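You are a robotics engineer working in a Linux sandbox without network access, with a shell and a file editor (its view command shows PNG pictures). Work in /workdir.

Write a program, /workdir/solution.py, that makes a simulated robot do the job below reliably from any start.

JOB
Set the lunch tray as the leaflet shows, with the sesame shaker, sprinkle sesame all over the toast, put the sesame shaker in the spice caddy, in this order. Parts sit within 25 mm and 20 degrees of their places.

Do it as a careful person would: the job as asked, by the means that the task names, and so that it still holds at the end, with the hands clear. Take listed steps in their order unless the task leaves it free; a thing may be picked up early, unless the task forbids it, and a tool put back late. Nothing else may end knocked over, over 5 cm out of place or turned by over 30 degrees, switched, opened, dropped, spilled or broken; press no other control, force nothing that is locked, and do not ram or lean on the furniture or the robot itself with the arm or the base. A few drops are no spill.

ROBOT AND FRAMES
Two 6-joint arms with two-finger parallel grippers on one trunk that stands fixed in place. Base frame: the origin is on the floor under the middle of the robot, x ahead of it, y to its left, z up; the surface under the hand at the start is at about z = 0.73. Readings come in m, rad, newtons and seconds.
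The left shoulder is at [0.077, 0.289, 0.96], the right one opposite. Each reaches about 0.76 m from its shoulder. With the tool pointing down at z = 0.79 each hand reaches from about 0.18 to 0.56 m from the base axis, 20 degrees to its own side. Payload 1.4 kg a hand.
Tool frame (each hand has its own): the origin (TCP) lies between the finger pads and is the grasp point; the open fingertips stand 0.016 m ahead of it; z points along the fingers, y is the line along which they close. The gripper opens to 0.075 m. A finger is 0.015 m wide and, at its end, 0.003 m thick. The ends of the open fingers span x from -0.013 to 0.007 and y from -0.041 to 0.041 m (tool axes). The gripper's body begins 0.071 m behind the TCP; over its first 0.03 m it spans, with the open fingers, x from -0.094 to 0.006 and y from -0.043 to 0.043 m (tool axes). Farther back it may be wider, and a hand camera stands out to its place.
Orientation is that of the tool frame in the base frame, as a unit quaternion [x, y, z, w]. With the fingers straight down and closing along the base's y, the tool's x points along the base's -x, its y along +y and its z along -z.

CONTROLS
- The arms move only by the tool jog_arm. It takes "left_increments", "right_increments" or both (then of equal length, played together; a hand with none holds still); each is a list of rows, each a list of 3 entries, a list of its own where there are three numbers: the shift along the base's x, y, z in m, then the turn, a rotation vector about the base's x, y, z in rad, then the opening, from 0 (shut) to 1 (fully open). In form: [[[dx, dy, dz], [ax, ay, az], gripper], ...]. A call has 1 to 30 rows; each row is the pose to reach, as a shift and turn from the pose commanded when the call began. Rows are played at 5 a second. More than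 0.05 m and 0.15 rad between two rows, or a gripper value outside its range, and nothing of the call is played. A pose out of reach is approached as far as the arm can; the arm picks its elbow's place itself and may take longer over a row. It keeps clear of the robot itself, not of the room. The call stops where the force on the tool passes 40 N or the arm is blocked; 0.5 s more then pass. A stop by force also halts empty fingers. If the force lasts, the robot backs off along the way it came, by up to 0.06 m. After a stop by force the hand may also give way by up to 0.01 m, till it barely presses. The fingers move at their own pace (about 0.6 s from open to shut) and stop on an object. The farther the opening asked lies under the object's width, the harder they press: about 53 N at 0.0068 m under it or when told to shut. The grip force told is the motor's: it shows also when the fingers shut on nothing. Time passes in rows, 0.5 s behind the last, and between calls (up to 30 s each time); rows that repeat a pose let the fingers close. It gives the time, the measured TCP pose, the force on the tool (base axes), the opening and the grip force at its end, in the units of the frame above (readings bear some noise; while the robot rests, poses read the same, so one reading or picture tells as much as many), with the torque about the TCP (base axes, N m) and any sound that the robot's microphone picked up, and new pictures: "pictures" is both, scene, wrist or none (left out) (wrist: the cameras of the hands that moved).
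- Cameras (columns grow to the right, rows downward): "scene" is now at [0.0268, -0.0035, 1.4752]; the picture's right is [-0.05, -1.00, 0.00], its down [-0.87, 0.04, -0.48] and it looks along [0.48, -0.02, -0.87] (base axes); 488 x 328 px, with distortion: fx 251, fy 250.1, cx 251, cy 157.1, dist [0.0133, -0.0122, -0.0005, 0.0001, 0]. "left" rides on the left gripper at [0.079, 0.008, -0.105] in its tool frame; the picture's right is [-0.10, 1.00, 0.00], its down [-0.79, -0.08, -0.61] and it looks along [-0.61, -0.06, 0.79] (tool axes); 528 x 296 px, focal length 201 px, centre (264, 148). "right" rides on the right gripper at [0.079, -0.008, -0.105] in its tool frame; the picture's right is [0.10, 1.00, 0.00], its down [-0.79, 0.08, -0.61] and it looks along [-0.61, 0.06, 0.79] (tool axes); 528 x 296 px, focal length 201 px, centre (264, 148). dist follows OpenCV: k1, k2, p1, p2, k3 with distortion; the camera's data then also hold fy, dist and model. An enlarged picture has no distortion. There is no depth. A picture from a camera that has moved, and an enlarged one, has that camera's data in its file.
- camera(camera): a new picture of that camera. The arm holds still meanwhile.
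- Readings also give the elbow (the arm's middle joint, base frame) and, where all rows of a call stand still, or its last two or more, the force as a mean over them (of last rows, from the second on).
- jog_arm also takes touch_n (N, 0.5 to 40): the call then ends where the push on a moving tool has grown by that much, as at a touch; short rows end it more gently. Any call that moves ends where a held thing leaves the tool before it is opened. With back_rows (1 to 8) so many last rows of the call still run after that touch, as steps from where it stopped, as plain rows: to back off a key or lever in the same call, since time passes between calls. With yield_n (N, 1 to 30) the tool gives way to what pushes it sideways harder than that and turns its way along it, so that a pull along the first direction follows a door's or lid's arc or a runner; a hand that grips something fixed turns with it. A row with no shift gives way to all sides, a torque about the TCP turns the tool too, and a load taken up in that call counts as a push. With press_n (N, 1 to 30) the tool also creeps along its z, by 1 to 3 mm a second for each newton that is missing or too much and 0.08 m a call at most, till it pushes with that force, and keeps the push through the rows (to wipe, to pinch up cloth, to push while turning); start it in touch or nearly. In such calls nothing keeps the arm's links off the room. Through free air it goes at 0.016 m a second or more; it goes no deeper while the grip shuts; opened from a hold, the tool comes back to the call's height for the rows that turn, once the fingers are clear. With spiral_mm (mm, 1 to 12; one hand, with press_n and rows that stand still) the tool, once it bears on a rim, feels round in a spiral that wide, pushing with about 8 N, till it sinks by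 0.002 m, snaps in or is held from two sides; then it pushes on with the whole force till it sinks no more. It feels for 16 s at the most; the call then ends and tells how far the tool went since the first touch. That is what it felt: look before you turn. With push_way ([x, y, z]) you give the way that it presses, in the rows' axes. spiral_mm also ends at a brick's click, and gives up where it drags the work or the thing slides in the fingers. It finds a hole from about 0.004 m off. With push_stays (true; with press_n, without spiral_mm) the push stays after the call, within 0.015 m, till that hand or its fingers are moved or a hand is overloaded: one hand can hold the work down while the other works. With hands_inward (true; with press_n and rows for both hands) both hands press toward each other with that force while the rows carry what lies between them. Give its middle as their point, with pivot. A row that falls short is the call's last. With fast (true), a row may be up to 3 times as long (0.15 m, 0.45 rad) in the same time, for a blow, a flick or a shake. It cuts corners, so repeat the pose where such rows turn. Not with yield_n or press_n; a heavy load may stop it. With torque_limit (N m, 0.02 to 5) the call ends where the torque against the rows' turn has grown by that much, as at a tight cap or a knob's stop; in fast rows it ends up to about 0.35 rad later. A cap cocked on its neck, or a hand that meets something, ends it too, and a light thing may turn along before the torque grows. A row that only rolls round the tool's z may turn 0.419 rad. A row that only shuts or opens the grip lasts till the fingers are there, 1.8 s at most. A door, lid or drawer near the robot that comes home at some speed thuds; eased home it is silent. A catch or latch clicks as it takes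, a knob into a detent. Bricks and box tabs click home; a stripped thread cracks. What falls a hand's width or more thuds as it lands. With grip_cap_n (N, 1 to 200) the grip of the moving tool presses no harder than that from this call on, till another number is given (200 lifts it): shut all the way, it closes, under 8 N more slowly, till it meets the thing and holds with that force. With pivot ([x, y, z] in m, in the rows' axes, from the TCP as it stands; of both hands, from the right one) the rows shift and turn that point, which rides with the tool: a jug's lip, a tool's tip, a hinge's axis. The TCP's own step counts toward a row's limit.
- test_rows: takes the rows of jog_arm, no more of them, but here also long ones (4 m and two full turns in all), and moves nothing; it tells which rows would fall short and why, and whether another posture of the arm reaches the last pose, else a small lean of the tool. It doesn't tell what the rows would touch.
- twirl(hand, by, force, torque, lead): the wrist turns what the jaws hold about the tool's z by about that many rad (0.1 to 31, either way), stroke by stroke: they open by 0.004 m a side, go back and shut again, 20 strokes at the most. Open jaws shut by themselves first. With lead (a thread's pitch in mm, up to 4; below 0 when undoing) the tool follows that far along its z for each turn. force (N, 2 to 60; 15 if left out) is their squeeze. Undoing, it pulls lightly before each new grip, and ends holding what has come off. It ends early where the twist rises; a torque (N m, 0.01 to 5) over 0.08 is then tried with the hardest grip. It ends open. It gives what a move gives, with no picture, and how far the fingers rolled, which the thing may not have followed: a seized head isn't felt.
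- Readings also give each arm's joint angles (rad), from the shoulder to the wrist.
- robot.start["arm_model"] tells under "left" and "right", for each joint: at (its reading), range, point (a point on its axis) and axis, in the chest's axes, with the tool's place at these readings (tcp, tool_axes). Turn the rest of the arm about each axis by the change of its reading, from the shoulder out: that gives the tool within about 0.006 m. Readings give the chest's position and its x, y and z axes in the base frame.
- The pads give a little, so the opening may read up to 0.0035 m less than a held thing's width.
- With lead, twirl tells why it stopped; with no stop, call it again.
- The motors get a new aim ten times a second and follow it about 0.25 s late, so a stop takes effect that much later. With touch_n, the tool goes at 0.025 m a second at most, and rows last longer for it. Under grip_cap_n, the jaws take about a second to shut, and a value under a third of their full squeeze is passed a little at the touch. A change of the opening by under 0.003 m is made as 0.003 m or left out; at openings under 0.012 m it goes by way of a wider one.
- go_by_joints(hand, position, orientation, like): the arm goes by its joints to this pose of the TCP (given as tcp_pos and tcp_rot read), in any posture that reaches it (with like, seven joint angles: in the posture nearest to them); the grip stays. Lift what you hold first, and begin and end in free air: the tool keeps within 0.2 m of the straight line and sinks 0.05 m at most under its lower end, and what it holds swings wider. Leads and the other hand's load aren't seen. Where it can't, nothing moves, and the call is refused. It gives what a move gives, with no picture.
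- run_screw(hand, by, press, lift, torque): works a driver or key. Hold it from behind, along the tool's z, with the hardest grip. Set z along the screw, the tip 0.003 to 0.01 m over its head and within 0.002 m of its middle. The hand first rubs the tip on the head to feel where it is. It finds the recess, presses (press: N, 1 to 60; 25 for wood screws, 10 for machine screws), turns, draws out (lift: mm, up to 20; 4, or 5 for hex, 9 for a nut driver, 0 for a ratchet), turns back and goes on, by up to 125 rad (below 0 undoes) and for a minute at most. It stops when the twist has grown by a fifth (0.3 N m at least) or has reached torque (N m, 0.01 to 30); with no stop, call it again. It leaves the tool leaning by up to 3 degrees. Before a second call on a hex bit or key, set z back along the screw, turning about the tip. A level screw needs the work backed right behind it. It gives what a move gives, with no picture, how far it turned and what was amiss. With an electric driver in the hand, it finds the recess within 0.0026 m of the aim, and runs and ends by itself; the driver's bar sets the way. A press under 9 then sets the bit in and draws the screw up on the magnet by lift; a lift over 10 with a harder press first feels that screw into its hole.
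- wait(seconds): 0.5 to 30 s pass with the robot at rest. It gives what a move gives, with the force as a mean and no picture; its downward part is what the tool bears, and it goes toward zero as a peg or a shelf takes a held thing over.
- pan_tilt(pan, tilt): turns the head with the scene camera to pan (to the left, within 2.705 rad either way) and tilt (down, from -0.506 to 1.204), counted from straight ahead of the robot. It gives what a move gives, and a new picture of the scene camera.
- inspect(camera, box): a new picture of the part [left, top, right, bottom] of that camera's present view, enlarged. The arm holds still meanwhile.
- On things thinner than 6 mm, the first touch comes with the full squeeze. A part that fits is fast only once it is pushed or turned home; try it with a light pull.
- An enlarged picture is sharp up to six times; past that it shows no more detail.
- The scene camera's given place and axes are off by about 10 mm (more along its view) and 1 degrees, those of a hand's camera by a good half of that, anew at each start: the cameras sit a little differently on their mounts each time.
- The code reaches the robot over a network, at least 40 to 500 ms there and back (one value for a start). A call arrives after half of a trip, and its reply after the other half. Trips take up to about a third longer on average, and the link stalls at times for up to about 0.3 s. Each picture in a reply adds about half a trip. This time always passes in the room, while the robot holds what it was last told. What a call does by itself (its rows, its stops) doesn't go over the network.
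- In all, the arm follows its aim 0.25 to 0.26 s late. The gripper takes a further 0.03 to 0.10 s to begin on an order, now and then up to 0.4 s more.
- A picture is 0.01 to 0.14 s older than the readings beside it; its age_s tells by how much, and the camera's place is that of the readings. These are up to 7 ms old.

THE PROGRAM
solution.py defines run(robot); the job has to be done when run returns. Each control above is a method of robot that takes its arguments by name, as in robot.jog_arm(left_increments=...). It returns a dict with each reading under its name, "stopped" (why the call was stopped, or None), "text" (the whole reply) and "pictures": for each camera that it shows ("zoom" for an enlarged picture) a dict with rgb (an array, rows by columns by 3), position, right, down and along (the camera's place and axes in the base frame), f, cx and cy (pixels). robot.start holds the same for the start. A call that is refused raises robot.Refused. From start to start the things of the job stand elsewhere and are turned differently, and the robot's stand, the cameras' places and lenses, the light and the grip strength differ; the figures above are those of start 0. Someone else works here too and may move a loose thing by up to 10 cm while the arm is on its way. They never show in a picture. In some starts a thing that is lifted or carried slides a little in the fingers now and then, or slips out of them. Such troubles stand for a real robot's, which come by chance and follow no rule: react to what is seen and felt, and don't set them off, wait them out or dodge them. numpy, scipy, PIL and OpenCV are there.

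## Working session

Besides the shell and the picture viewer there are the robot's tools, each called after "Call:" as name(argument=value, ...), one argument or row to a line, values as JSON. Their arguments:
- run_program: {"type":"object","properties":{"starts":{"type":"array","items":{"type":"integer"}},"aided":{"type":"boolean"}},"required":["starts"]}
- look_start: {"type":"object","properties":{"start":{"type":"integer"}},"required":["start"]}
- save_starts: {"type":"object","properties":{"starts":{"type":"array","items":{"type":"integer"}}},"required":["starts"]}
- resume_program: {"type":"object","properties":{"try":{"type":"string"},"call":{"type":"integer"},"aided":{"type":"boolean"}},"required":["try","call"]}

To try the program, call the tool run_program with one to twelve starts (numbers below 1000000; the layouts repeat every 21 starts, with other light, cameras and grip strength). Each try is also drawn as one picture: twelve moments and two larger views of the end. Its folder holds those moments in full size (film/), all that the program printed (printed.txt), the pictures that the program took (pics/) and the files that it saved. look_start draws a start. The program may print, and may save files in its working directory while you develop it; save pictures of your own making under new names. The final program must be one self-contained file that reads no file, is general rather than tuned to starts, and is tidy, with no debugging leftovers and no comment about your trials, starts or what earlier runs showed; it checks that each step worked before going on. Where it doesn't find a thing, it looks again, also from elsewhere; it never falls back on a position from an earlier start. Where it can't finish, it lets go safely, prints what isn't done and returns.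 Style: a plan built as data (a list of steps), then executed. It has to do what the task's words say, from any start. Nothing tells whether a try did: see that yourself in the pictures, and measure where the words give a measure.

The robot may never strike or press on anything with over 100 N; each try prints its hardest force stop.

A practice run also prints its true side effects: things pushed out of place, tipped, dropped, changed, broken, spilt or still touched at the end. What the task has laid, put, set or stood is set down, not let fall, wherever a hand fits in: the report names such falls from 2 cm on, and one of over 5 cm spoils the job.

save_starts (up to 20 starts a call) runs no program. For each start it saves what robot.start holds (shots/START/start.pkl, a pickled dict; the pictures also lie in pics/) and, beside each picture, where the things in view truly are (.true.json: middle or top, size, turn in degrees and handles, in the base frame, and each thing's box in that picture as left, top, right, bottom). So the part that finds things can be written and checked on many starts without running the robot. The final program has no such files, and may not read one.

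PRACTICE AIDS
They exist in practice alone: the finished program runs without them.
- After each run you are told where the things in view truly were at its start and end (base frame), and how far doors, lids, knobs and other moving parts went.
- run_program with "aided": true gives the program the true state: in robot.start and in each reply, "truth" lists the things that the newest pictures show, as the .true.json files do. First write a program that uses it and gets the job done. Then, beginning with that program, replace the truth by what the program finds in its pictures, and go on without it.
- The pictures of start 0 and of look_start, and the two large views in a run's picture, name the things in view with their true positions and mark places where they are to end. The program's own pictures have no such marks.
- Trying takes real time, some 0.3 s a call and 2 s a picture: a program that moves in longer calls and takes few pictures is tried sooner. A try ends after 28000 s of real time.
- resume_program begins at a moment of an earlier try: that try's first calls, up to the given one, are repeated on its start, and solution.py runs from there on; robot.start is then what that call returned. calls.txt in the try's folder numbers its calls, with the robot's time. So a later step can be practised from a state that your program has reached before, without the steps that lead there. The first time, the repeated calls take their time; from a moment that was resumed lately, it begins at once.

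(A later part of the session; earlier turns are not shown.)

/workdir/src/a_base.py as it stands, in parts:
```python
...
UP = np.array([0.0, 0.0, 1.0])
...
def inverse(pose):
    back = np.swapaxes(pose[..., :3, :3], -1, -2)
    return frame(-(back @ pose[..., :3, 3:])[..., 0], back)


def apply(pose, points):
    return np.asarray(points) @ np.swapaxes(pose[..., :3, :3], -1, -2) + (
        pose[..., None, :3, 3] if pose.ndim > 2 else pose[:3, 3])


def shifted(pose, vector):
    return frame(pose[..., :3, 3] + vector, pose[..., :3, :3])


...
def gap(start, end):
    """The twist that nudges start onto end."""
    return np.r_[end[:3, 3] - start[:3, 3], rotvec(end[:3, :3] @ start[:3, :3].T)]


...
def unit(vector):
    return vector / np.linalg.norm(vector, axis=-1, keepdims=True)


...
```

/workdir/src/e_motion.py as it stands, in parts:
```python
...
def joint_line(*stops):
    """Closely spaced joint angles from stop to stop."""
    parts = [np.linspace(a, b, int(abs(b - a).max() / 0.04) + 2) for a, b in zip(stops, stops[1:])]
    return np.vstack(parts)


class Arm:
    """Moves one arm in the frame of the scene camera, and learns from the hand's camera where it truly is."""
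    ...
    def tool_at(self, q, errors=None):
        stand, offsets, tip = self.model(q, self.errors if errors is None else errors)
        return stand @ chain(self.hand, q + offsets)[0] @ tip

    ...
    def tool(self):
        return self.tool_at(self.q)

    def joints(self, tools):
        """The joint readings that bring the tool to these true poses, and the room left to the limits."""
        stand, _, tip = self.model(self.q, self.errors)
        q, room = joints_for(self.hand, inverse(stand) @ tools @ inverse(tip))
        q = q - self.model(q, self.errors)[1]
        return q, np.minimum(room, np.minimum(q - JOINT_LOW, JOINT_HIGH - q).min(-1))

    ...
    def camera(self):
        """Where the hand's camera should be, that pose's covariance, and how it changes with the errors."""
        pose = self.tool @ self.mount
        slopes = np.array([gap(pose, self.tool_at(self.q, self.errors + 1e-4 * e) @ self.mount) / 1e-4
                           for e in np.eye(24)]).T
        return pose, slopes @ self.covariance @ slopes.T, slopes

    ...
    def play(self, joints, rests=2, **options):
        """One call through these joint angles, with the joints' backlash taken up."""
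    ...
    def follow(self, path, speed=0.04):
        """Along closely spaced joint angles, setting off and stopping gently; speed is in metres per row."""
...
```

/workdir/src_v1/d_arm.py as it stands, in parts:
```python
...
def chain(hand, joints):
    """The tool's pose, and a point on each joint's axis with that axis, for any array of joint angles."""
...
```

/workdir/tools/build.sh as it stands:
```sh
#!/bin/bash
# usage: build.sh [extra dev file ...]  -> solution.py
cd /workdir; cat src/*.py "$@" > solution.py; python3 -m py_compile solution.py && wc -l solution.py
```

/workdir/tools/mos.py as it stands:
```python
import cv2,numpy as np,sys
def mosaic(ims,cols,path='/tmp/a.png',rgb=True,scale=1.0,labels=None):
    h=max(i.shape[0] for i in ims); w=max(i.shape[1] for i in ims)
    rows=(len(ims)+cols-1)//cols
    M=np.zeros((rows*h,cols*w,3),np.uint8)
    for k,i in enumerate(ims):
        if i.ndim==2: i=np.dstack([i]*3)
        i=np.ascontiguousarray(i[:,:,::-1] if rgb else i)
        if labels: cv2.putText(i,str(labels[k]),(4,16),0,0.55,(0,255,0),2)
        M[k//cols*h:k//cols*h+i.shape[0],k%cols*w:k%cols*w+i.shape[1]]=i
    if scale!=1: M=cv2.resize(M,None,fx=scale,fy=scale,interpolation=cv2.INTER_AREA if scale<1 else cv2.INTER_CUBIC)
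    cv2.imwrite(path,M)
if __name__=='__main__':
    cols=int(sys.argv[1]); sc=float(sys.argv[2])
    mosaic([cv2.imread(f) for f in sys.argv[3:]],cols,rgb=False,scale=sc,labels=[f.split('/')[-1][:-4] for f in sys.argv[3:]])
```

```bash
cd /workdir; python3 tools/mos.py 2 1.2 runs/015_start1/v{190,194,202,206}.jpg runs/015_start0/v193.jpg runs/015_start1/film/09*; ls runs/015_start1/film; sed -n 205,212p runs/015_start1/calls.txt | cut -c1-200; python3 -c "
import cv2
im=cv2.imread('runs/015_start0/v205.jpg'); print(im.shape); cv2.imwrite('/tmp/b.png',cv2.resize(im[100:560,480:1000],None,fx=2,fy=2,interpolation=cv2.INTER_CUBIC))"
```

```text
00_0s.png
01_22s.png
02_44s.png
03_66s.png
04_88s.png
05_114s.png
06_140s.png
07_180s.png
08_217s.png
09_278s.png
10_329s.png
11_385s.png
205 358.7 s jog_arm
206 358.8 s inspect
207 361.9 s jog_arm
208 365.9 s jog_arm
209 370.0 s jog_arm
210 374.5 s jog_arm
211 374.6 s inspect
212 374.8 s inspect
(645, 1403, 3)
```

View /tmp/a.png

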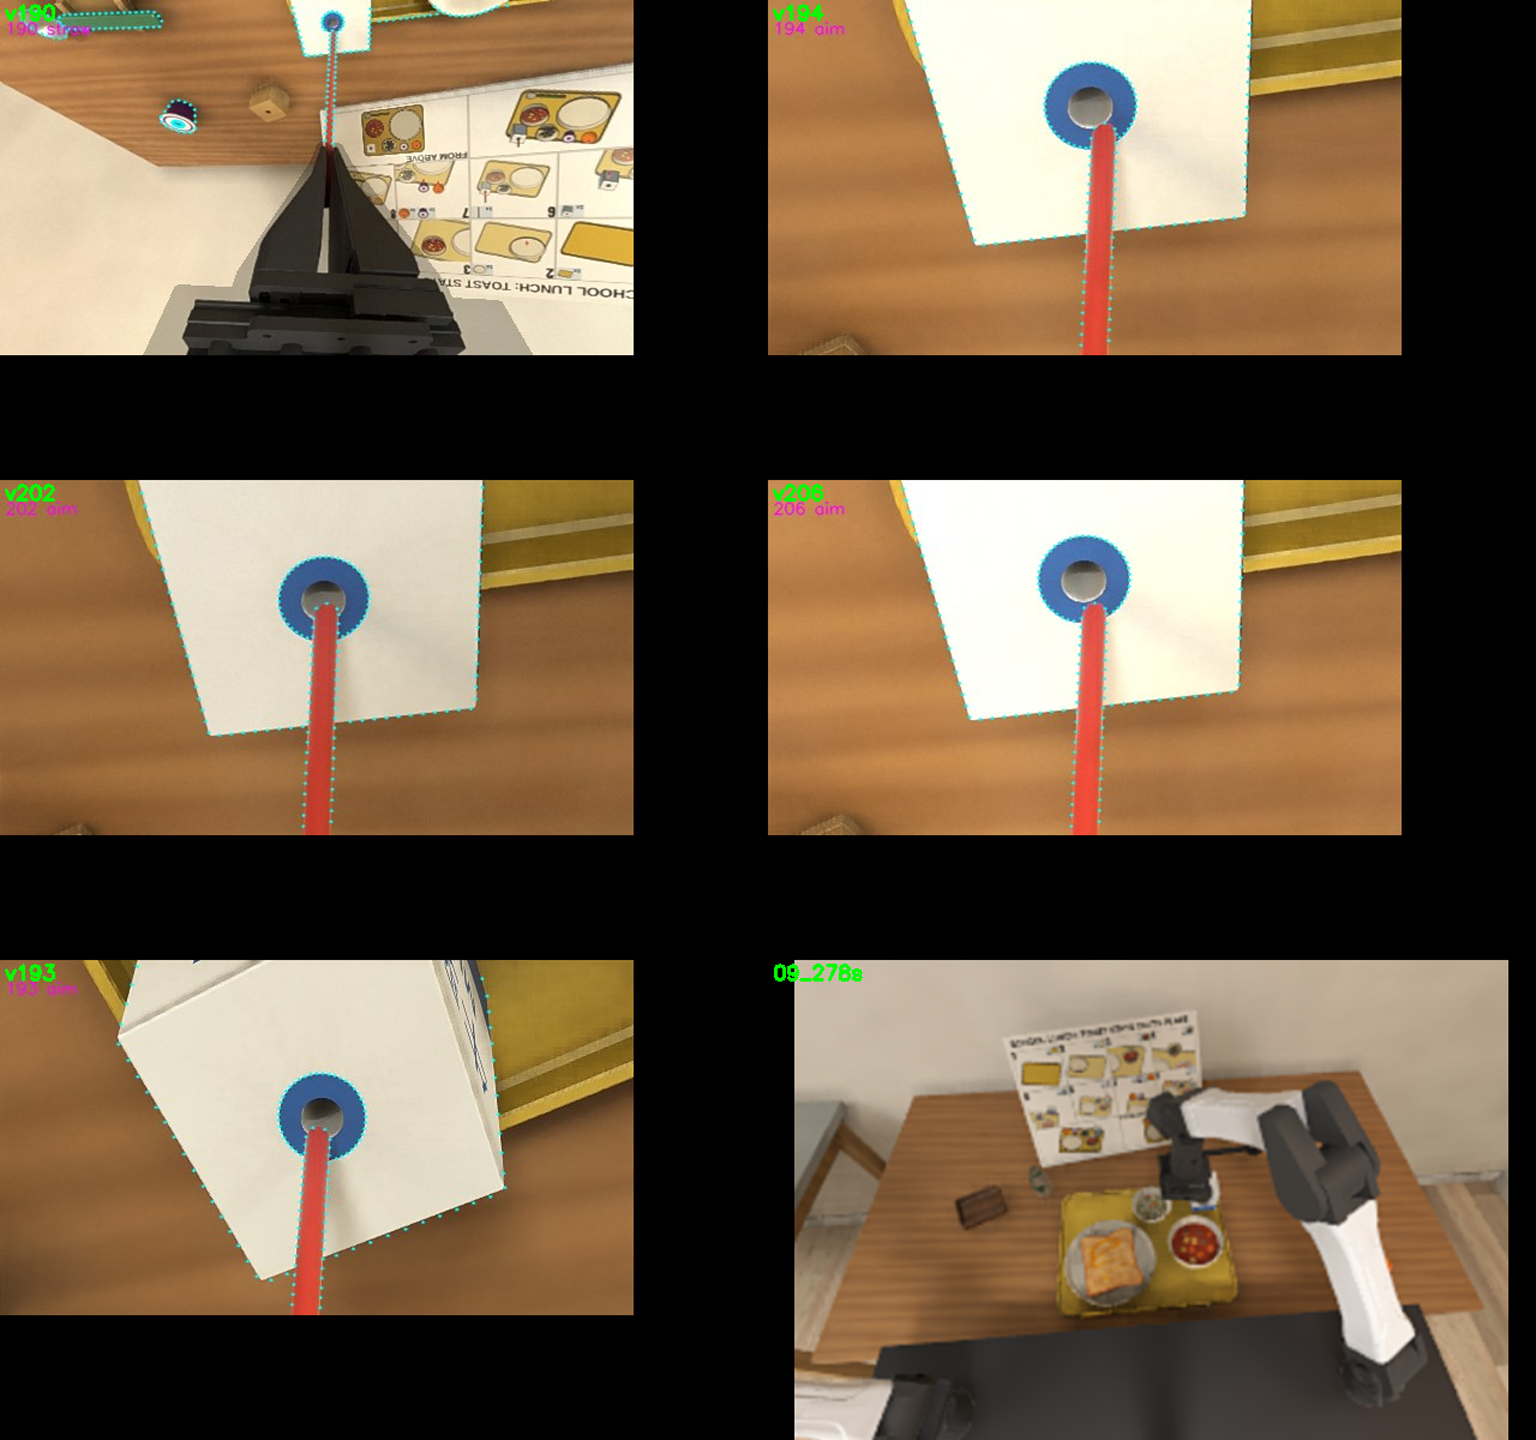

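View /tmp/b.png

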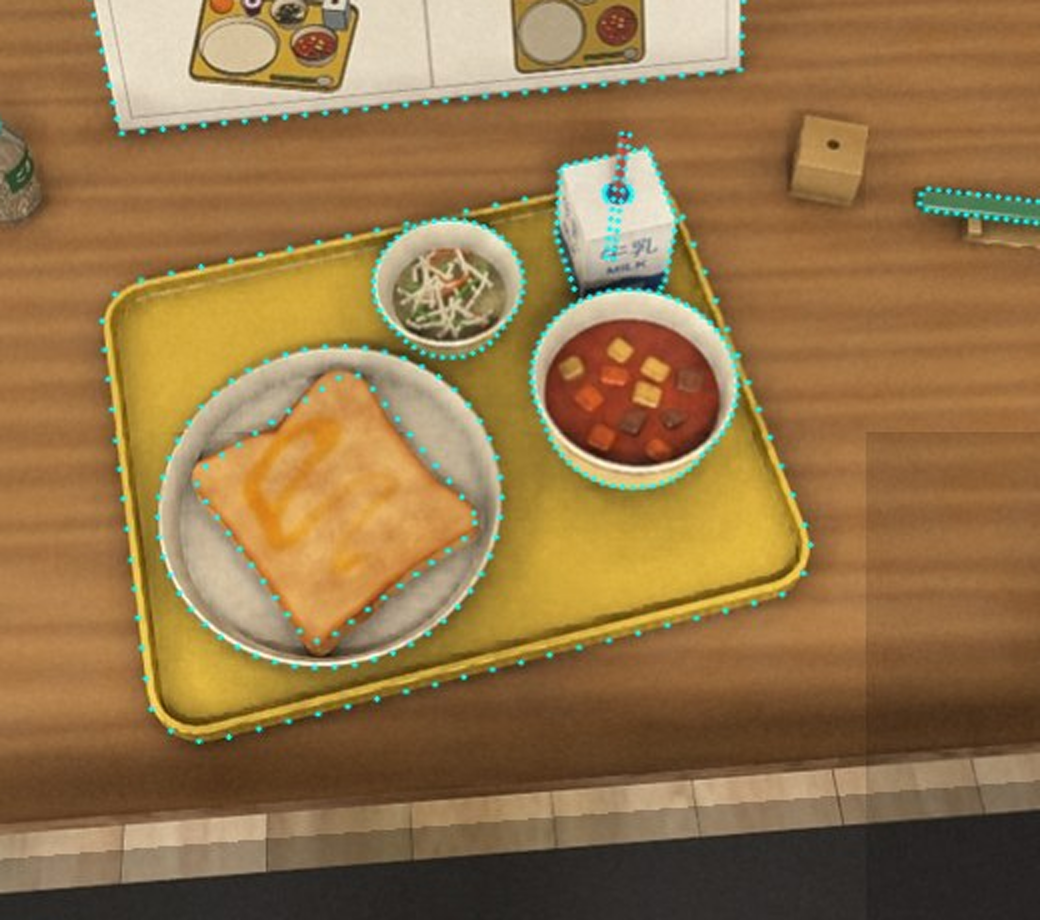

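```bash
cd /workdir; cat > solution.py <<'E'
import numpy as np, cv2
def run(robot):
    z0=robot.start['right_tcp_pos'][2]; ims=[]
    print(robot.start['right_joint angles'],robot.start['right_tcp_pos'],robot.start['right_tcp_rot'])
    for k in range(7):
        r=robot.jog_arm(right_increments=[[[0,0,-0.0015],[0,0,0],0]]+[[[0,0,-0.003],[0,0,0],0]]*4)
        p=robot.inspect(camera='right',box=[210,0,340,73])
        t=[t for t in p['truth'] if 'drinking' in t['name']]
        print(3*k+3,'dz %.1f'%(1000*(r['right_tcp_pos'][2]-z0)),r['right_force'],r['right_width'],r['right_grip_force'],r['stopped'],[{a:b for a,b in x.items() if a in('centre','tilt','foot_top_z','broken')} for x in t])
        ims.append(p['pictures']['zoom']['rgb'][:,100:430,::-1])
    ims.append(ims[0]*0)
    cv2.imwrite('m.png',np.vstack([np.hstack(ims[:4]),np.hstack(ims[4:])]))
E
```

```text
(no output)
```

Call:
resume_program(
  try="015_start1",
  call=205,
  aided=true,
)

```text
start 1: the program ran to its end; ended at 371 s after 14 calls; force stops 0; side effects: ln straw is still touched; picture: runs/016_start1/film.png
truly, at the start (base frame, m): lunch tray middle [0.356, 0.016, 0.738], turned 91.0 degrees; toast plate middle [0.295, 0.332, 0.74], turned -84.0 degrees; goulash bowl middle [0.277, -0.272, 0.758], turned 10.0 degrees; sprout salad dish middle [0.424, -0.232, 0.747], turned -94.0 degrees; small milk pack middle [0.283, -0.538, 0.766], turned -42.0 degrees; mandarin middle [0.266, -0.457, 0.75], turned 178.0 degrees; grape jelly cup middle [0.625, -0.389, 0.747], turned 27.0 degrees; school spoon middle [0.463, -0.371, 0.746], turned -95.0 degrees; drinking straw middle [0.603, -0.226, 0.797], turned -68.0 degrees; sesame shaker middle [0.517, 0.245, 0.773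], turned -145.0 degrees; honey toast middle [0.296, 0.332, 0.743]; caddy top [0.478, 0.384, 0.735], turned -67.0 degrees; spice caddy middle [0.478, 0.384, 0.741], turned -67.0 degrees; spoon rest middle [0.463, -0.364, 0.736], turned -95.0 degrees; school lunch leaflet middle [0.71, 0.065, 0.863], turned -81.0 degrees; straw holder middle [0.603, -0.226, 0.747], turned -68.0 degrees
truly, at the end (base frame, m): lunch tray middle [0.356, 0.016, 0.738], turned 91.0 degrees; toast plate middle [0.32, 0.087, 0.744], turned -82.0 degrees; goulash bowl middle [0.335, -0.09, 0.762], turned 7.0 degrees; sprout salad dish middle [0.44, -0.006, 0.751], turned -96.0 degrees; small milk pack middle [0.45, -0.115, 0.77], turned 1.0 degrees; mandarin middle [0.266, -0.457, 0.75], turned 178.0 degrees; grape jelly cup middle [0.625, -0.389, 0.747], turned 27.0 degrees; school spoon middle [0.463, -0.371, 0.746], turned -95.0 degrees; drinking straw middle [0.463, -0.115, 0.867], turned -60.0 degrees; sesame shaker middle [0.517, 0.245, 0.773], turned -145.0 degrees; honey toast middle [0.321, 0.087, 0.747]; caddy top [0.478, 0.384, 0.735], turned -67.0 degrees; straw holder middle [0.604, -0.225, 0.747], turned -68.0 degrees; spoon rest middle [0.463, -0.364, 0.736], turned -95.0 degrees; school lunch leaflet middle [0.71, 0.065, 0.863], turned -81.0 degrees
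[0.51, 0.44, 0.0, 1.569, 0.782, 1.957, 0.716] [0.4535, -0.1208, 0.9135] [0.132, 0.958, -0.055, 0.249]
3 dz -1.0 [1.2, 0.3, 0.5] 0.0041 4.7 None [{'centre': [0.456, -0.114, 0.874], 'tilt': 2, 'foot_top_z': [0.811, 0.936]}]
6 dz -4.0 [-1.0, 0.0, 1.4] 0.0041 4.6 None [{'centre': [0.456, -0.114, 0.871], 'tilt': 2, 'foot_top_z': [0.808, 0.934]}]
9 dz -6.2 [-0.5, 0.0, 1.3] 0.0041 4.7 None [{'centre': [0.456, -0.114, 0.869], 'tilt': 2, 'foot_top_z': [0.806, 0.931]}]
12 dz -7.9 [0.4, 0.1, 2.9] 0.0041 4.7 None [{'centre': [0.458, -0.114, 0.868], 'tilt': 3, 'foot_top_z': [0.805, 0.931]}]
15 dz -9.6 [-0.1, 0.2, 5.9] 0.0041 4.5 None [{'centre': [0.46, -0.114, 0.868], 'tilt': 5, 'foot_top_z': [0.805, 0.93]}]
18 dz -11.7 [0.7, 0.3, 6.0] 0.0041 5.3 None [{'centre': [0.462, -0.114, 0.867], 'tilt': 7, 'foot_top_z': [0.805, 0.93]}]
21 dz -13.2 [0.1, -0.9, 6.9] 0.0041 5.2 None [{'centre': [0.463, -0.115, 0.867], 'tilt': 8, 'foot_top_z': [0.805, 0.93]}]
```

```bash
cd /workdir; ls runs/012_start*/ runs/013_start*/ | tr '\n' ' '; grep zoom runs/01[23]_start*/log.txt | cut -c1-250
```

```text
runs/012_start0/: calls.txt film film.png log.txt pics printed.txt solution.py v009.jpg v013.jpg v015.jpg v017.jpg v019.jpg v021.jpg v029.jpg v031.jpg v034.jpg v036.jpg v043.jpg v051.jpg v055.jpg v058.jpg v060.jpg v062.jpg v064.jpg v069.jpg v072.jpg v076.jpg v083.jpg v091.jpg v094.jpg v096.jpg v102.jpg v105.jpg v109.jpg v113.jpg v117.jpg v121.jpg v125.jpg v129.jpg v133.jpg v141.jpg  runs/013_start1/: calls.txt film film.png log.txt pics printed.txt s072_0.jpg s076_a60.jpg s079_a90.jpg s082_a110.jpg s085_a125.jpg s088_shake0.01.jpg s090_shake0.025.jpg s092_shake0.04.jpg s095_up.jpg solution.py v009.jpg v014.jpg v016.jpg v018.jpg v020.jpg v022.jpg v031.jpg v035.jpg v038.jpg v042.jpg v049.jpg v057.jpg v060.jpg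 v062.jpg v069.jpg v086.jpg runs/012_start0/log.txt:[109] zoom 0.006 {'milk': (np.float64(0.9207920792079208), np.float64(101.0)), 'straw': (np.float64(0.4888888888888889), np.float64(45.0))} tip in milk [-0.2  0.9 79.5] TRUE [0.527, -0.117, 0.875] z0 0.813 tilt 1 yaw -111.0 TR
runs/012_start0/log.txt:[113] zoom 0.003 {'milk': (np.float64(0.9761904761904762), np.float64(84.0)), 'straw': (np.float64(0.4666666666666667), np.float64(45.0))} tip in milk [-0.2 -0.1 74.8] TRUE [0.528, -0.118, 0.87] z0 0.808 tilt 1 yaw -111.0 TRUE
runs/012_start0/log.txt:[117] zoom 0.003 {'milk': (np.float64(0.9803921568627451), np.float64(102.0)), 'straw': (np.float64(0.4888888888888889), np.float64(45.0))} tip in milk [-0.9 -0.  78. ] TRUE [0.528, -0.118, 0.873] z0 0.811 tilt 1 yaw -111.0 TR
runs/012_start0/log.txt:[121] zoom -0.004 {'milk': (np.float64(0.9540229885057471), np.float64(87.0)), 'straw': (np.float64(0.07462686567164178), np.float64(67.0))} tip in milk [10.6  3.  68.1] TRUE [0.527, -0.118, 0.862] z0 0.8 tilt 0 yaw -111.0 TRU
runs/012_start0/log.txt:[125] zoom -0.012 {'milk': (np.float64(0.9425287356321839), np.float64(87.0)), 'straw': (np.float64(0.20512820512820512), np.float64(39.0))} tip in milk [10.9  1.6 59.6] TRUE [0.527, -0.118, 0.854] z0 0.792 tilt 1 yaw -111.0 T
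runs/012_start0/log.txt:[129] zoom -0.03 {'milk': (np.float64(0.95), np.float64(80.0)), 'straw': (np.float64(0.28125), np.float64(64.0))} tip in milk [-1.2 -0.  41.5] TRUE [0.527, -0.118, 0.837] z0 0.774 tilt 1 yaw -111.0 TRUE [0.526, -0.118, 0.77] z
```

View /workdir/runs/016_start1/m.png

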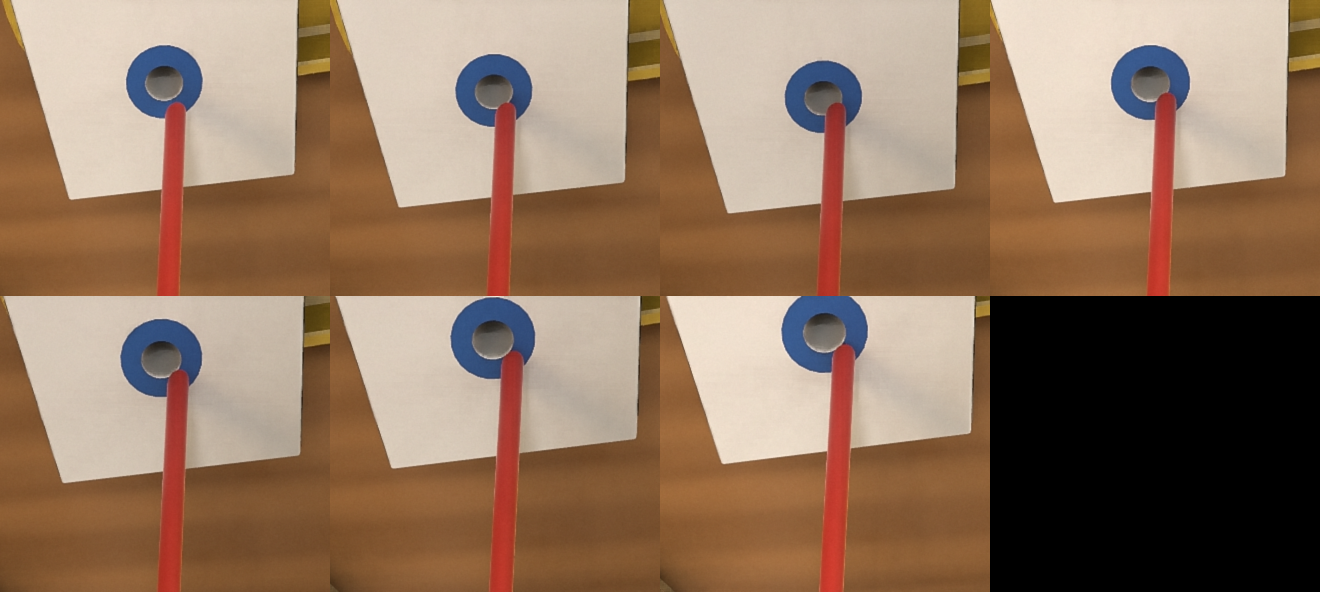

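```bash
cd /workdir; python3 - <<'E'
import cv2,numpy as np,glob
ims=[cv2.imread(f'runs/012_start0/pics/{k}_zoom.png') for k in (113,121,125,129)]
cv2.imwrite('/tmp/a.png',np.hstack([cv2.resize(i[60:230,180:350],None,fx=2,fy=2,interpolation=cv2.INTER_CUBIC) for i in ims]))
E
```

```text
[ WARN:0@0.043] global loadsave.cpp:275 findDecoder imread_('runs/012_start0/pics/121_zoom.png'): can't open/read file: check file path/integrity
[ WARN:0@0.043] global loadsave.cpp:275 findDecoder imread_('runs/012_start0/pics/125_zoom.png'): can't open/read file: check file path/integrity
[ WARN:0@0.043] global loadsave.cpp:275 findDecoder imread_('runs/012_start0/pics/129_zoom.png'): can't open/read file: check file path/integrity
Traceback (most recent call last):
  File "<stdin>", line 3, in <module>
TypeError: 'NoneType' object is not subscriptable
```

View /tmp/a.png

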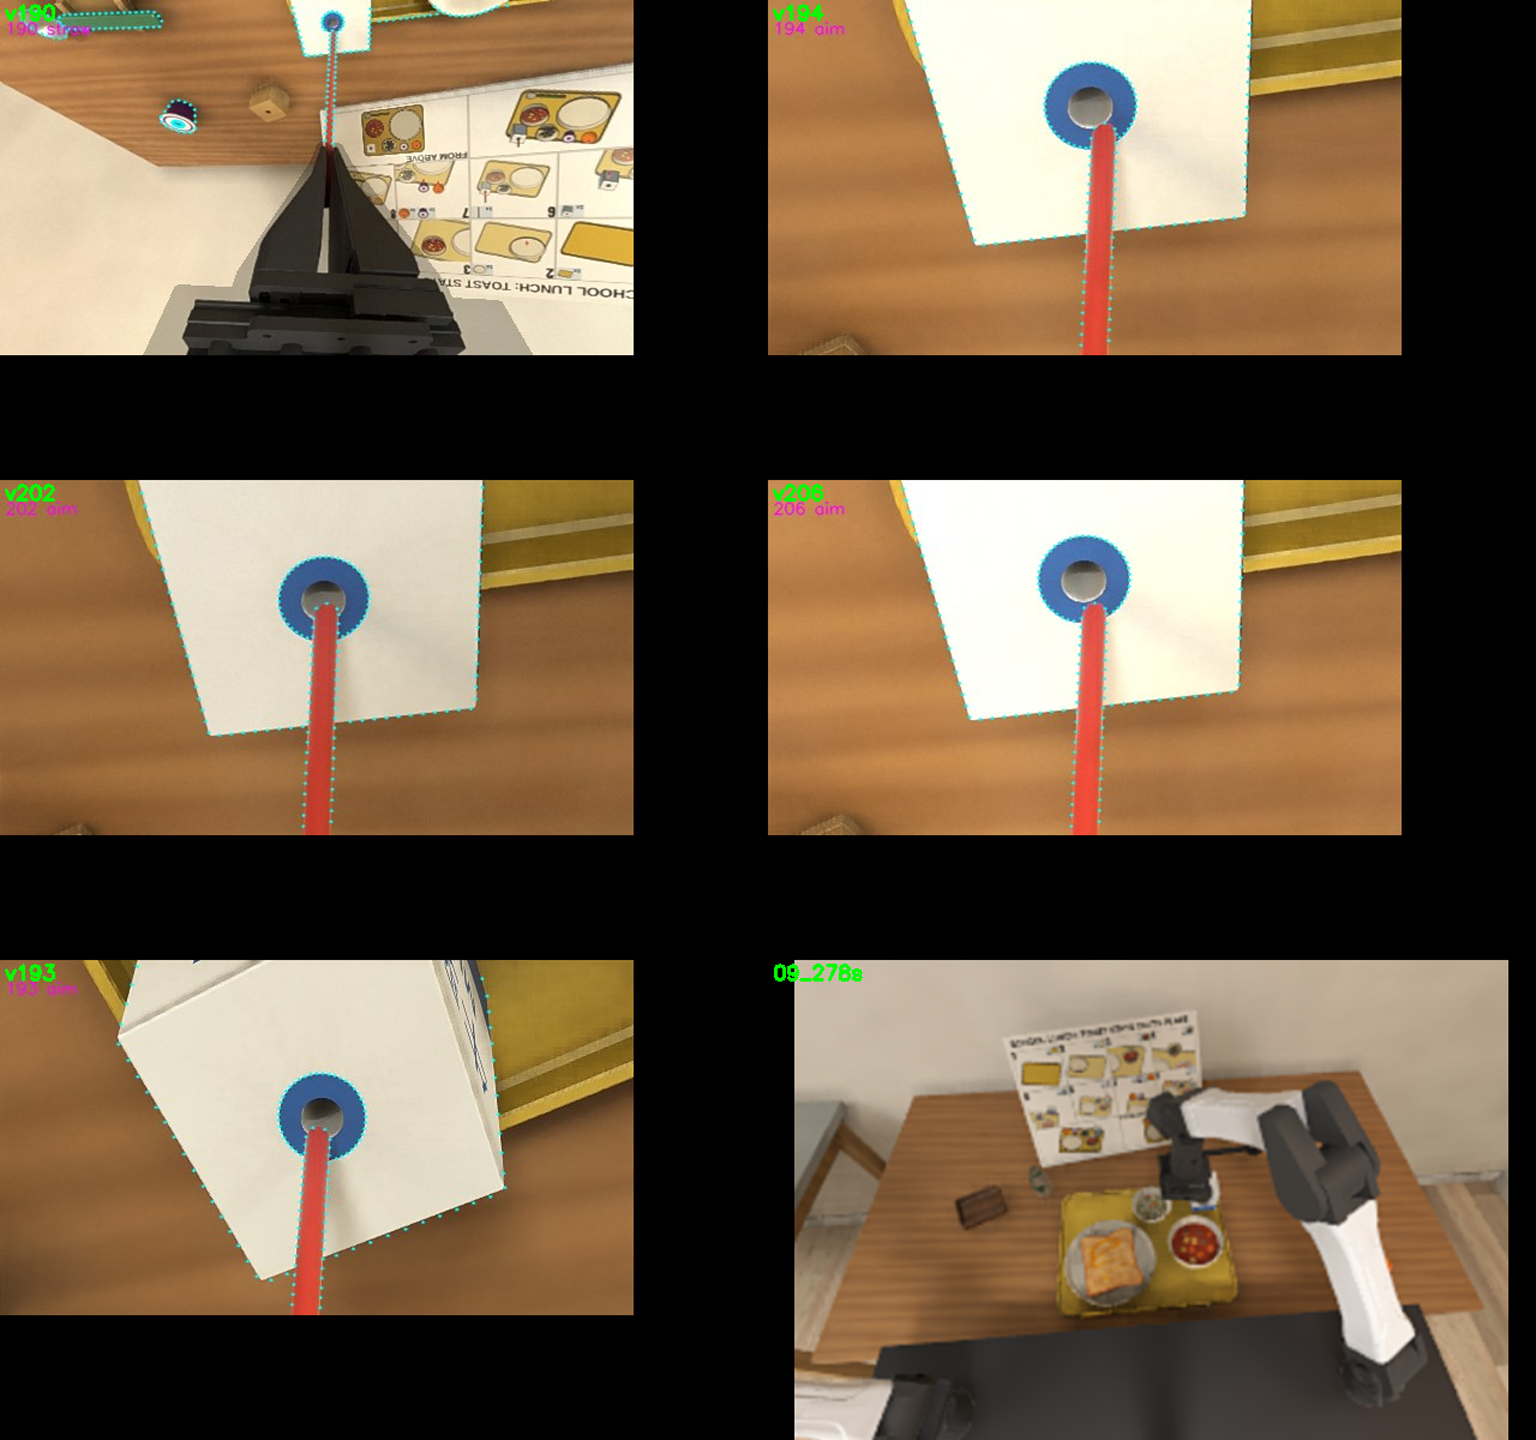

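```bash
cd /workdir; python3 - <<'E'
import cv2,numpy as np,glob
ims=[cv2.imread(f'runs/012_start0/v{k}.jpg') for k in (113,121,125,129)]
cv2.imwrite('/tmp/a.png',np.hstack([cv2.resize(i[60:230,180:350],None,fx=2,fy=2,interpolation=cv2.INTER_CUBIC) for i in ims]))
E
echo ok
```

```text
ok
```

View /tmp/a.png

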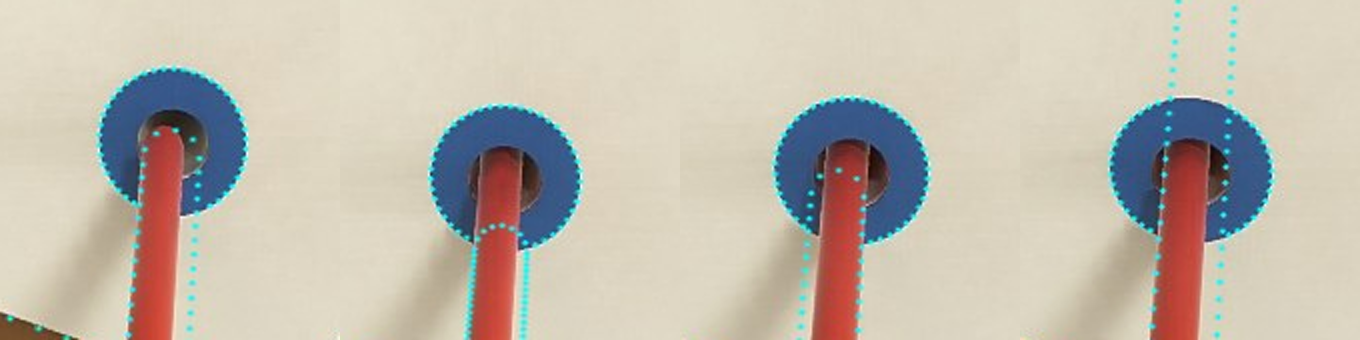

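```bash
cd /workdir; cat > dev/t_fine.py <<'E'

def run(robot):
    st=dict(robot.start); st['pictures']={'right':robot.camera(camera='right')['pictures']['right']}
    class Rb:
        start=st; Refused=robot.Refused; jog_arm=staticmethod(lambda **k: keep(robot.jog_arm(**k)))
    last={}
    def keep(r): last['r']=r; return r
    arm=Arm(Rb,'right'); arm.opening=0; np.set_printoptions(precision=1,suppress=True,linewidth=200)
    arm.follow(joint_line(arm.q,arm.joints(shifted(arm.tool,0.035*UP))[0]),0.01)
    tip=apply(inverse(arm.tool),arm.tool[:3,3]-0.108*UP)
    def where(q): return apply(arm.tool_at(q),tip)
    def fine():
        q=arm.q.copy(); t,p,a=chain('right',q); J=np.cross(a[:3],t[:3,3]-p[:3]).T
        q[:3]+=np.linalg.solve(J,np.array(last['r']['right_tcp_pos'])-t[:3,3]); return q
    rng=np.random.default_rng(0); f=open('fine.txt','w')
    print('fk-tcp',(chain('right',arm.q)[0][:3,3]-last['r']['right_tcp_pos'])*1000,last['r']['right_joint angles'])
    for k in range(36):
        d=unit(rng.normal(size=3))*[0.0007,0.0015,0.003,0.006][k%4]
        q0=fine(); J=np.array([(where(arm.q+1e-4*e)-where(arm.q))/1e-4 for e in np.eye(6)[:3]]).T
        dq=np.r_[np.linalg.solve(J,d),0,0,0]; s0=arm.slack.copy()
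        arm.play([arm.q+dq*t for t in (0.3,0.7,1)],rests=3)
        q1=fine(); print(np.round(1000*np.linalg.norm(d),1),'err',(where(q1)-where(q0)-d)*1000,'dq',dq[:3]*1000,'got',(q1-q0)*1000,'slack',s0[:3],file=f)
E
tools/build.sh dev/t_fine.py
```

```text
1591 solution.py
```

Call:
resume_program(
  try="015_start1",
  call=205,
)

```text
start 1: the program ran to its end; ended at 427 s after 38 calls; force stops 0; side effects: ln straw is still touched; picture: runs/017_start1/film.png
truly, at the start (base frame, m): lunch tray middle [0.356, 0.016, 0.738], turned 91.0 degrees; toast plate middle [0.295, 0.332, 0.74], turned -84.0 degrees; goulash bowl middle [0.277, -0.272, 0.758], turned 10.0 degrees; sprout salad dish middle [0.424, -0.232, 0.747], turned -94.0 degrees; small milk pack middle [0.283, -0.538, 0.766], turned -42.0 degrees; mandarin middle [0.266, -0.457, 0.75], turned 178.0 degrees; grape jelly cup middle [0.625, -0.389, 0.747], turned 27.0 degrees; school spoon middle [0.463, -0.371, 0.746], turned -95.0 degrees; drinking straw middle [0.603, -0.226, 0.797], turned -68.0 degrees; sesame shaker middle [0.517, 0.245, 0.773], turned -145.0 degrees; honey toast middle [0.296, 0.332, 0.743]; caddy top [0.478, 0.384, 0.735], turned -67.0 degrees; spice caddy middle [0.478, 0.384, 0.741], turned -67.0 degrees; spoon rest middle [0.463, -0.364, 0.736], turned -95.0 degrees; school lunch leaflet middle [0.71, 0.065, 0.863], turned -81.0 degrees; straw holder middle [0.603, -0.226, 0.747], turned -68.0 degrees
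truly, at the end (base frame, m): lunch tray middle [0.356, 0.016, 0.738], turned 91.0 degrees; toast plate middle [0.32, 0.087, 0.744], turned -82.0 degrees; goulash bowl middle [0.335, -0.09, 0.762], turned 7.0 degrees; sprout salad dish middle [0.44, -0.006, 0.751], turned -96.0 degrees; small milk pack middle [0.45, -0.115, 0.77], turned 1.0 degrees; mandarin middle [0.266, -0.457, 0.75], turned 178.0 degrees; grape jelly cup middle [0.625, -0.389, 0.747], turned 27.0 degrees; school spoon middle [0.463, -0.371, 0.746], turned -95.0 degrees; drinking straw middle [0.441, -0.115, 0.926], turned -62.0 degrees; sesame shaker middle [0.517, 0.245, 0.773], turned -145.0 degrees; honey toast middle [0.321, 0.087, 0.747]; caddy top [0.478, 0.384, 0.735], turned -67.0 degrees; straw holder middle [0.604, -0.225, 0.747], turned -68.0 degrees; spoon rest middle [0.463, -0.364, 0.736], turned -95.0 degrees; school lunch leaflet middle [0.71, 0.065, 0.863], turned -81.0 degrees
fk-tcp [ 0.2  0.1 -0.2] [0.511, 0.421, 0.0, 1.466, 0.899, 1.962, 0.71]
```

```bash
cd /workdir; cat runs/017_start1/fine.txt
```

```text
0.7 err [-0.3  0.3  1. ] dq [-0.4 -2.   0.5] got [ 0.5 -0.3 -6.4  7.   0.   0. ] slack [-0. -1. -1.]
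1.5 err [ 0.1 -0.4  0.4] dq [-2.8 -3.4  1.9] got [-3.8 -2.6 -1.   3.   0.   0. ] slack [-0.1 -1.  -0.8]
3.0 err [-2.2 -0.9  0. ] dq [  0.8  11.2 -11.2] got [ 2.   4.8 -2.4  0.   1.   0. ] slack [-1.  -1.  -0.2]
6.0 err [ 1.6  0.5 -0.8] dq [  0.7 -16.9  22.4] got [-0.5 -9.7 15.   0.  -1.  -1. ] slack [-0.7  1.  -1. ]
0.7 err [-1.1 -1.3  0. ] dq [ 0.6 -0.5  1.8] got [-0.6 -5.3  8.3 -1.   0.  -2. ] slack [-0.5 -1.   1. ]
1.5 err [0.9 1.6 1. ] dq [-0.4 -2.2  4.6] got [ 2.1 -1.  -0.3  1.   1.   2. ] slack [-0.3 -1.   1. ]
3.0 err [-1.3 -0.1 -0.5] dq [ 4.4  7.  -8.3] got [ 6.   5.5 -4.7  0.   0.  -2. ] slack [-0.5 -1.   1. ]
6.0 err [ 0.3  0.1 -0.3] dq [-11.4   5.7 -12.3] got [-11.7   8.8 -15.9   2.    0.    2. ] slack [ 1.  1. -1.]
0.7 err [ 0.1 -0.9 -0.2] dq [-0.5  2.8 -2.4] got [-2.4  2.5 -1.4  0.   0.   0. ] slack [-1.  1. -1.]
1.5 err [1.6 0.5 0.3] dq [ 0.1 -5.   5.8] got [-0.3 -0.9 -0.7  0.   0.  -2. ] slack [-1.  1. -1.]
3.0 err [ 0.4  0.1 -0. ] dq [ 2.  -6.4 10.3] got [ 1.8 -6.8 11.2 -2.   0.   0. ] slack [-1.  -0.7  0.9]
6.0 err [-3.1 -1.8 -1.5] dq [ -1.5   3.9 -15.7] got [-2.   0.3 -6.   2.   0.   2. ] slack [-0.3 -1.   1. ]
0.7 err [2.2 1.3 1.5] dq [ 0.3 -2.9  2.2] got [ 0.5 -0.6 -5.8  0.   0.   0. ] slack [-0.8  0.3 -1. ]
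1.5 err [-2.  -0.4  1.2] dq [-2.6 -1.5 -1. ] got [-1.2 -9.3  5.3  2.   0.   0. ] slack [-0.7 -0.7 -0.3]
3.0 err [-1.4 -1.7 -1.1] dq [  0.2   6.5 -10.4] got [-1.7  1.6  0.5 -4.   0.   0. ] slack [-1.  -1.  -0.6]
6.0 err [4.5 1.8 0.8] dq [  8.1 -13.2   2. ] got [  6.1   0.8 -20.2   4.   -1.    0. ] slack [-0.9  1.  -1. ]
0.7 err [-0.4 -0.3  0.1] dq [ 0.2  1.5 -2.4] got [ 0.1 -0.1 -0.5  0.   0.   0. ] slack [ 1.  -1.  -0.3]
1.5 err [-1.2  0.2 -1.1] dq [ 1.5 -5.6  5.2] got [ 3.4 -4.5  7.4  0.   0.  -2. ] slack [ 1.  -0.5 -1. ]
3.0 err [ 0.6  0.6 -0.4] dq [ 4.8 -8.8  8.8] got [ 5.3 -6.8  7.8 -2.   0.   0. ] slack [ 1.  -1.   0.7]
6.0 err [-1.8 -3.   0. ] dq [-12.5   9.7  -4.5] got [-15.3   4.1   2.8   2.    1.   -4. ] slack [ 1. -1.  1.]
0.7 err [ 0.2  1.3 -0.1] dq [-0.6 -2.6  1.6] got [ 1.7 -0.5 -0.9  0.   0.   0. ] slack [-1.   1.  -0.5]
1.5 err [0.6 0.  0.4] dq [ 2.8 -0.2  2.2] got [2.2 0.1 0.5 0.  0.  0. ] slack [-1.   0.1  0. ]
3.0 err [1.3 1.  0. ] dq [ 1.3  4.9 -9.4] got [  1.7   8.9 -14.8   0.    0.    2. ] slack [-0.1  0.1  0.8]
6.0 err [ 0.3 -1.7  0.6] dq [  6.6 -20.   21. ] got [  2.6 -23.   22.8   0.   -1.   -2. ] slack [ 0.4  1.  -1. ]
0.7 err [-0.6  0.2  0.5] dq [-0.8 -1.3 -0.3] got [ 0.4 -4.2  2.   0.   0.   0. ] slack [ 1. -1.  1.]
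1.5 err [ 0.1 -0.1 -0.7] dq [ 0.1 -6.1  5.5] got [-0.1 -3.9  4.7  0.   0.   0. ] slack [ 0.7 -1.   0.9]
3.0 err [0.  1.1 0.5] dq [ 6.   2.7 -4.5] got [ 8.2  2.5 -5.9  0.   0.   0. ] slack [ 0.8 -1.   1. ]
6.0 err [-0.9 -0.3 -0.3] dq [-0.2  6.2  7.9] got [ 0.7  4.9 10.9  0.   1.   0. ] slack [ 1.  -0.1 -0.5]
0.7 err [ 0.6 -0.1 -0.2] dq [ 1.3 -2.   1.8] got [ 0.4  0.  -0.3  0.   0.   0. ] slack [0.9 1.  1. ]
1.5 err [-1.   0.3 -0.7] dq [-2. -2. -1.] got [-0.8 -2.   1.3  0.  -1.   0. ] slack [1.  0.3 1. ]
3.0 err [-0.   0.4  0.1] dq [ 6.4  4.5 -3.4] got [ 7.9  4.8 -4.   0.   1.   0. ] slack [ 0.3 -0.3  0.7]
6.0 err [-2.9 -2.  -1.2] dq [  6.4 -22.6  14.3] got [  5.1 -31.8  30.7  -4.   -1.    0. ] slack [ 1.   1.  -0.5]
0.7 err [-0.4  0.1  0.3] dq [-0.7  1.9 -0.4] got [0.  0.1 0.9 0.  0.  0. ] slack [ 1. -1.  1.]
1.5 err [1.8 0.9 0.3] dq [ 2.3 -5.2  4.1] got [ 1.9 -0.4 -3.   0.   0.   0. ] slack [ 0.8 -0.4  0.9]
3.0 err [ 2.   1.1 -0.4] dq [-4.3 -9.8  6.6] got [-4.4 -1.8 -2.5  0.   0.  -1. ] slack [ 1. -1.  1.]
6.0 err [1.6 1.2 0.5] dq [  0.2 -23.3  22.6] got [  0.7 -19.2  15.7   0.    0.    0. ] slack [-0.4 -1.   1. ]
```

```bash
cd /workdir; cat > dev/t_fine.py <<'E'

def run(robot):
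    np.set_printoptions(precision=1,suppress=True,linewidth=200); f=open('fine.txt','w')
    def meas(r):
        q=np.delete(r['right_joint angles'],2); t,p,a=chain('right',q); J=np.cross(a[:3],t[:3,3]-p[:3]).T
        q[:3]+=np.linalg.solve(J,np.array(r['right_tcp_pos'])-t[:3,3]); return q
    r=robot.jog_arm(right_increments=[[[0,0,0.01*min(k,4)],[0,0,0],0] for k in range(1,7)])
    c=meas(r); c0=c.copy(); out=[]
    def go(c1,rests=2):
        nonlocal c
        s=gap(chain('right',c)[0],chain('right',c1)[0]); c=c1
        r=robot.jog_arm(right_increments=[[s[:3].tolist(),s[3:].tolist(),0]]*rests); out.append(np.r_[c-c0,meas(r)-c0])
    for j,st in ((0,0.001),(1,0.002),(2,0.002),(3,0.003),(4,0.003)):
        for sg in [1]*10+[-1]*20+[1]*10: go(c+sg*st*np.eye(6)[j])
    np.save('fine.npy',np.array(out))
E
tools/build.sh dev/t_fine.py
```

```text
1584 solution.py
```

Call:
resume_program(
  try="015_start1",
  call=205,
)

```text
start 1: the program ran to its end; ended at 565 s after 201 calls; force stops 0; side effects: ln straw is still touched; picture: runs/018_start1/film.png
truly, at the start (base frame, m): lunch tray middle [0.356, 0.016, 0.738], turned 91.0 degrees; toast plate middle [0.295, 0.332, 0.74], turned -84.0 degrees; goulash bowl middle [0.277, -0.272, 0.758], turned 10.0 degrees; sprout salad dish middle [0.424, -0.232, 0.747], turned -94.0 degrees; small milk pack middle [0.283, -0.538, 0.766], turned -42.0 degrees; mandarin middle [0.266, -0.457, 0.75], turned 178.0 degrees; grape jelly cup middle [0.625, -0.389, 0.747], turned 27.0 degrees; school spoon middle [0.463, -0.371, 0.746], turned -95.0 degrees; drinking straw middle [0.603, -0.226, 0.797], turned -68.0 degrees; sesame shaker middle [0.517, 0.245, 0.773], turned -145.0 degrees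; honey toast middle [0.296, 0.332, 0.743]; caddy top [0.478, 0.384, 0.735], turned -67.0 degrees; spice caddy middle [0.478, 0.384, 0.741], turned -67.0 degrees; spoon rest middle [0.463, -0.364, 0.736], turned -95.0 degrees; school lunch leaflet middle [0.71, 0.065, 0.863], turned -81.0 degrees; straw holder middle [0.603, -0.226, 0.747], turned -68.0 degrees
truly, at the end (base frame, m): lunch tray middle [0.356, 0.016, 0.738], turned 91.0 degrees; toast plate middle [0.32, 0.087, 0.744], turned -82.0 degrees; goulash bowl middle [0.335, -0.09, 0.762], turned 7.0 degrees; sprout salad dish middle [0.44, -0.006, 0.751], turned -96.0 degrees; small milk pack middle [0.45, -0.115, 0.77], turned 1.0 degrees; mandarin middle [0.266, -0.457, 0.75], turned 178.0 degrees; grape jelly cup middle [0.625, -0.389, 0.747], turned 27.0 degrees; school spoon middle [0.463, -0.371, 0.746], turned -95.0 degrees; drinking straw middle [0.455, -0.115, 0.911], turned -61.0 degrees; sesame shaker middle [0.517, 0.245, 0.773], turned -145.0 degrees; honey toast middle [0.321, 0.087, 0.747]; caddy top [0.478, 0.384, 0.735], turned -67.0 degrees; straw holder middle [0.604, -0.225, 0.747], turned -68.0 degrees; spoon rest middle [0.463, -0.364, 0.736], turned -95.0 degrees; school lunch leaflet middle [0.71, 0.065, 0.863], turned -81.0 degrees
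```

```bash
cd /workdir; python3 - <<'E'
import numpy as np
np.set_printoptions(precision=0,suppress=True,linewidth=250)
d=np.load('runs/018_start1/fine.npy')*1000
for j in range(5):
    s=d[40*j:40*j+40]; print('joint',j); print(' cmd',s[:,j].round().astype(int).tolist()); print(' got',s[:,6+j].round().astype(int).tolist()); print(' others range',np.ptp(s[:,6:],axis=0))
E
```

```text
joint 0
 cmd [1, 2, 3, 4, 5, 6, 7, 8, 9, 10, 9, 8, 7, 6, 5, 4, 3, 2, 1, 0, -1, -2, -3, -4, -5, -6, -7, -8, -9, -10, -9, -8, -7, -6, -5, -4, -3, -2, -1, 0]
 got [2, 3, 3, 3, 5, 7, 8, 8, 8, 8, 8, 7, 7, 6, 4, 3, 2, 2, 0, 0, -1, -1, -5, -5, -7, -7, -7, -9, -9, -10, -9, -10, -8, -8, -8, -6, -5, -4, -1, -1]
 others range [19.  8. 19.  8.  3. 11.]
joint 1
 cmd [2, 4, 6, 8, 10, 12, 14, 16, 18, 20, 18, 16, 14, 12, 10, 8, 6, 4, 2, 0, -2, -4, -6, -8, -10, -12, -14, -16, -18, -20, -18, -16, -14, -12, -10, -8, -6, -4, -2, 0]
 got [-7, -7, 2, 1, 2, 2, 2, 7, 12, 11, 11, 11, 14, 11, 11, 12, 2, 3, 3, 3, 3, 2, -6, -7, -11, -12, -13, -20, -21, -23, -22, -22, -23, -24, -23, -16, -16, -15, -13, -9]
 others range [ 4. 38. 23.  4.  2.  2.]
joint 2
 cmd [2, 4, 6, 8, 10, 12, 14, 16, 18, 20, 18, 16, 14, 12, 10, 8, 6, 4, 2, 0, -2, -4, -6, -8, -10, -12, -14, -16, -18, -20, -18, -16, -14, -12, -10, -8, -6, -4, -2, 0]
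 got [15, 21, 12, 13, 16, 20, 19, 20, 22, 22, 22, 21, 15, 13, 12, 6, 4, 3, 3, -2, -2, -4, -2, -7, -14, -13, -13, -21, -14, -14, -7, -7, -5, -5, -5, -4, -4, -3, 3, 7]
 others range [ 6. 11. 43.  9.  1.  0.]
joint 3
 cmd [3, 6, 9, 12, 15, 18, 21, 24, 27, 30, 27, 24, 21, 18, 15, 12, 9, 6, 3, 0, -3, -6, -9, -12, -15, -18, -21, -24, -27, -30, -27, -24, -21, -18, -15, -12, -9, -6, -3, 0]
 got [5, 5, 5, 5, 7, 8, 8, 10, 12, 20, 26, 26, 27, 27, 27, 27, 27, 26, 10, 10, 10, 8, 7, 8, 5, -4, -4, -7, -6, -7, -7, -7, -9, -11, -11, -11, -9, -11, -2, -4]
 others range [ 5.  8. 17. 38.  0.  0.]
joint 4
 cmd [3, 6, 9, 12, 15, 18, 21, 24, 27, 30, 27, 24, 21, 18, 15, 12, 9, 6, 3, 0, -3, -6, -9, -12, -15, -18, -21, -24, -27, -30, -27, -24, -21, -18, -15, -12, -9, -6, -3, 0]
 got [6, 6, 6, 12, 13, 15, 17, 17, 26, 26, 26, 26, 26, 26, 26, 26, 26, 26, 22, 22, 15, 15, 15, 0, 0, 0, 0, 0, -14, -14, -14, -14, -14, -13, -13, -11, -11, -9, -9, -2]
 others range [ 5.  4. 22. 12. 40.  1.]
```

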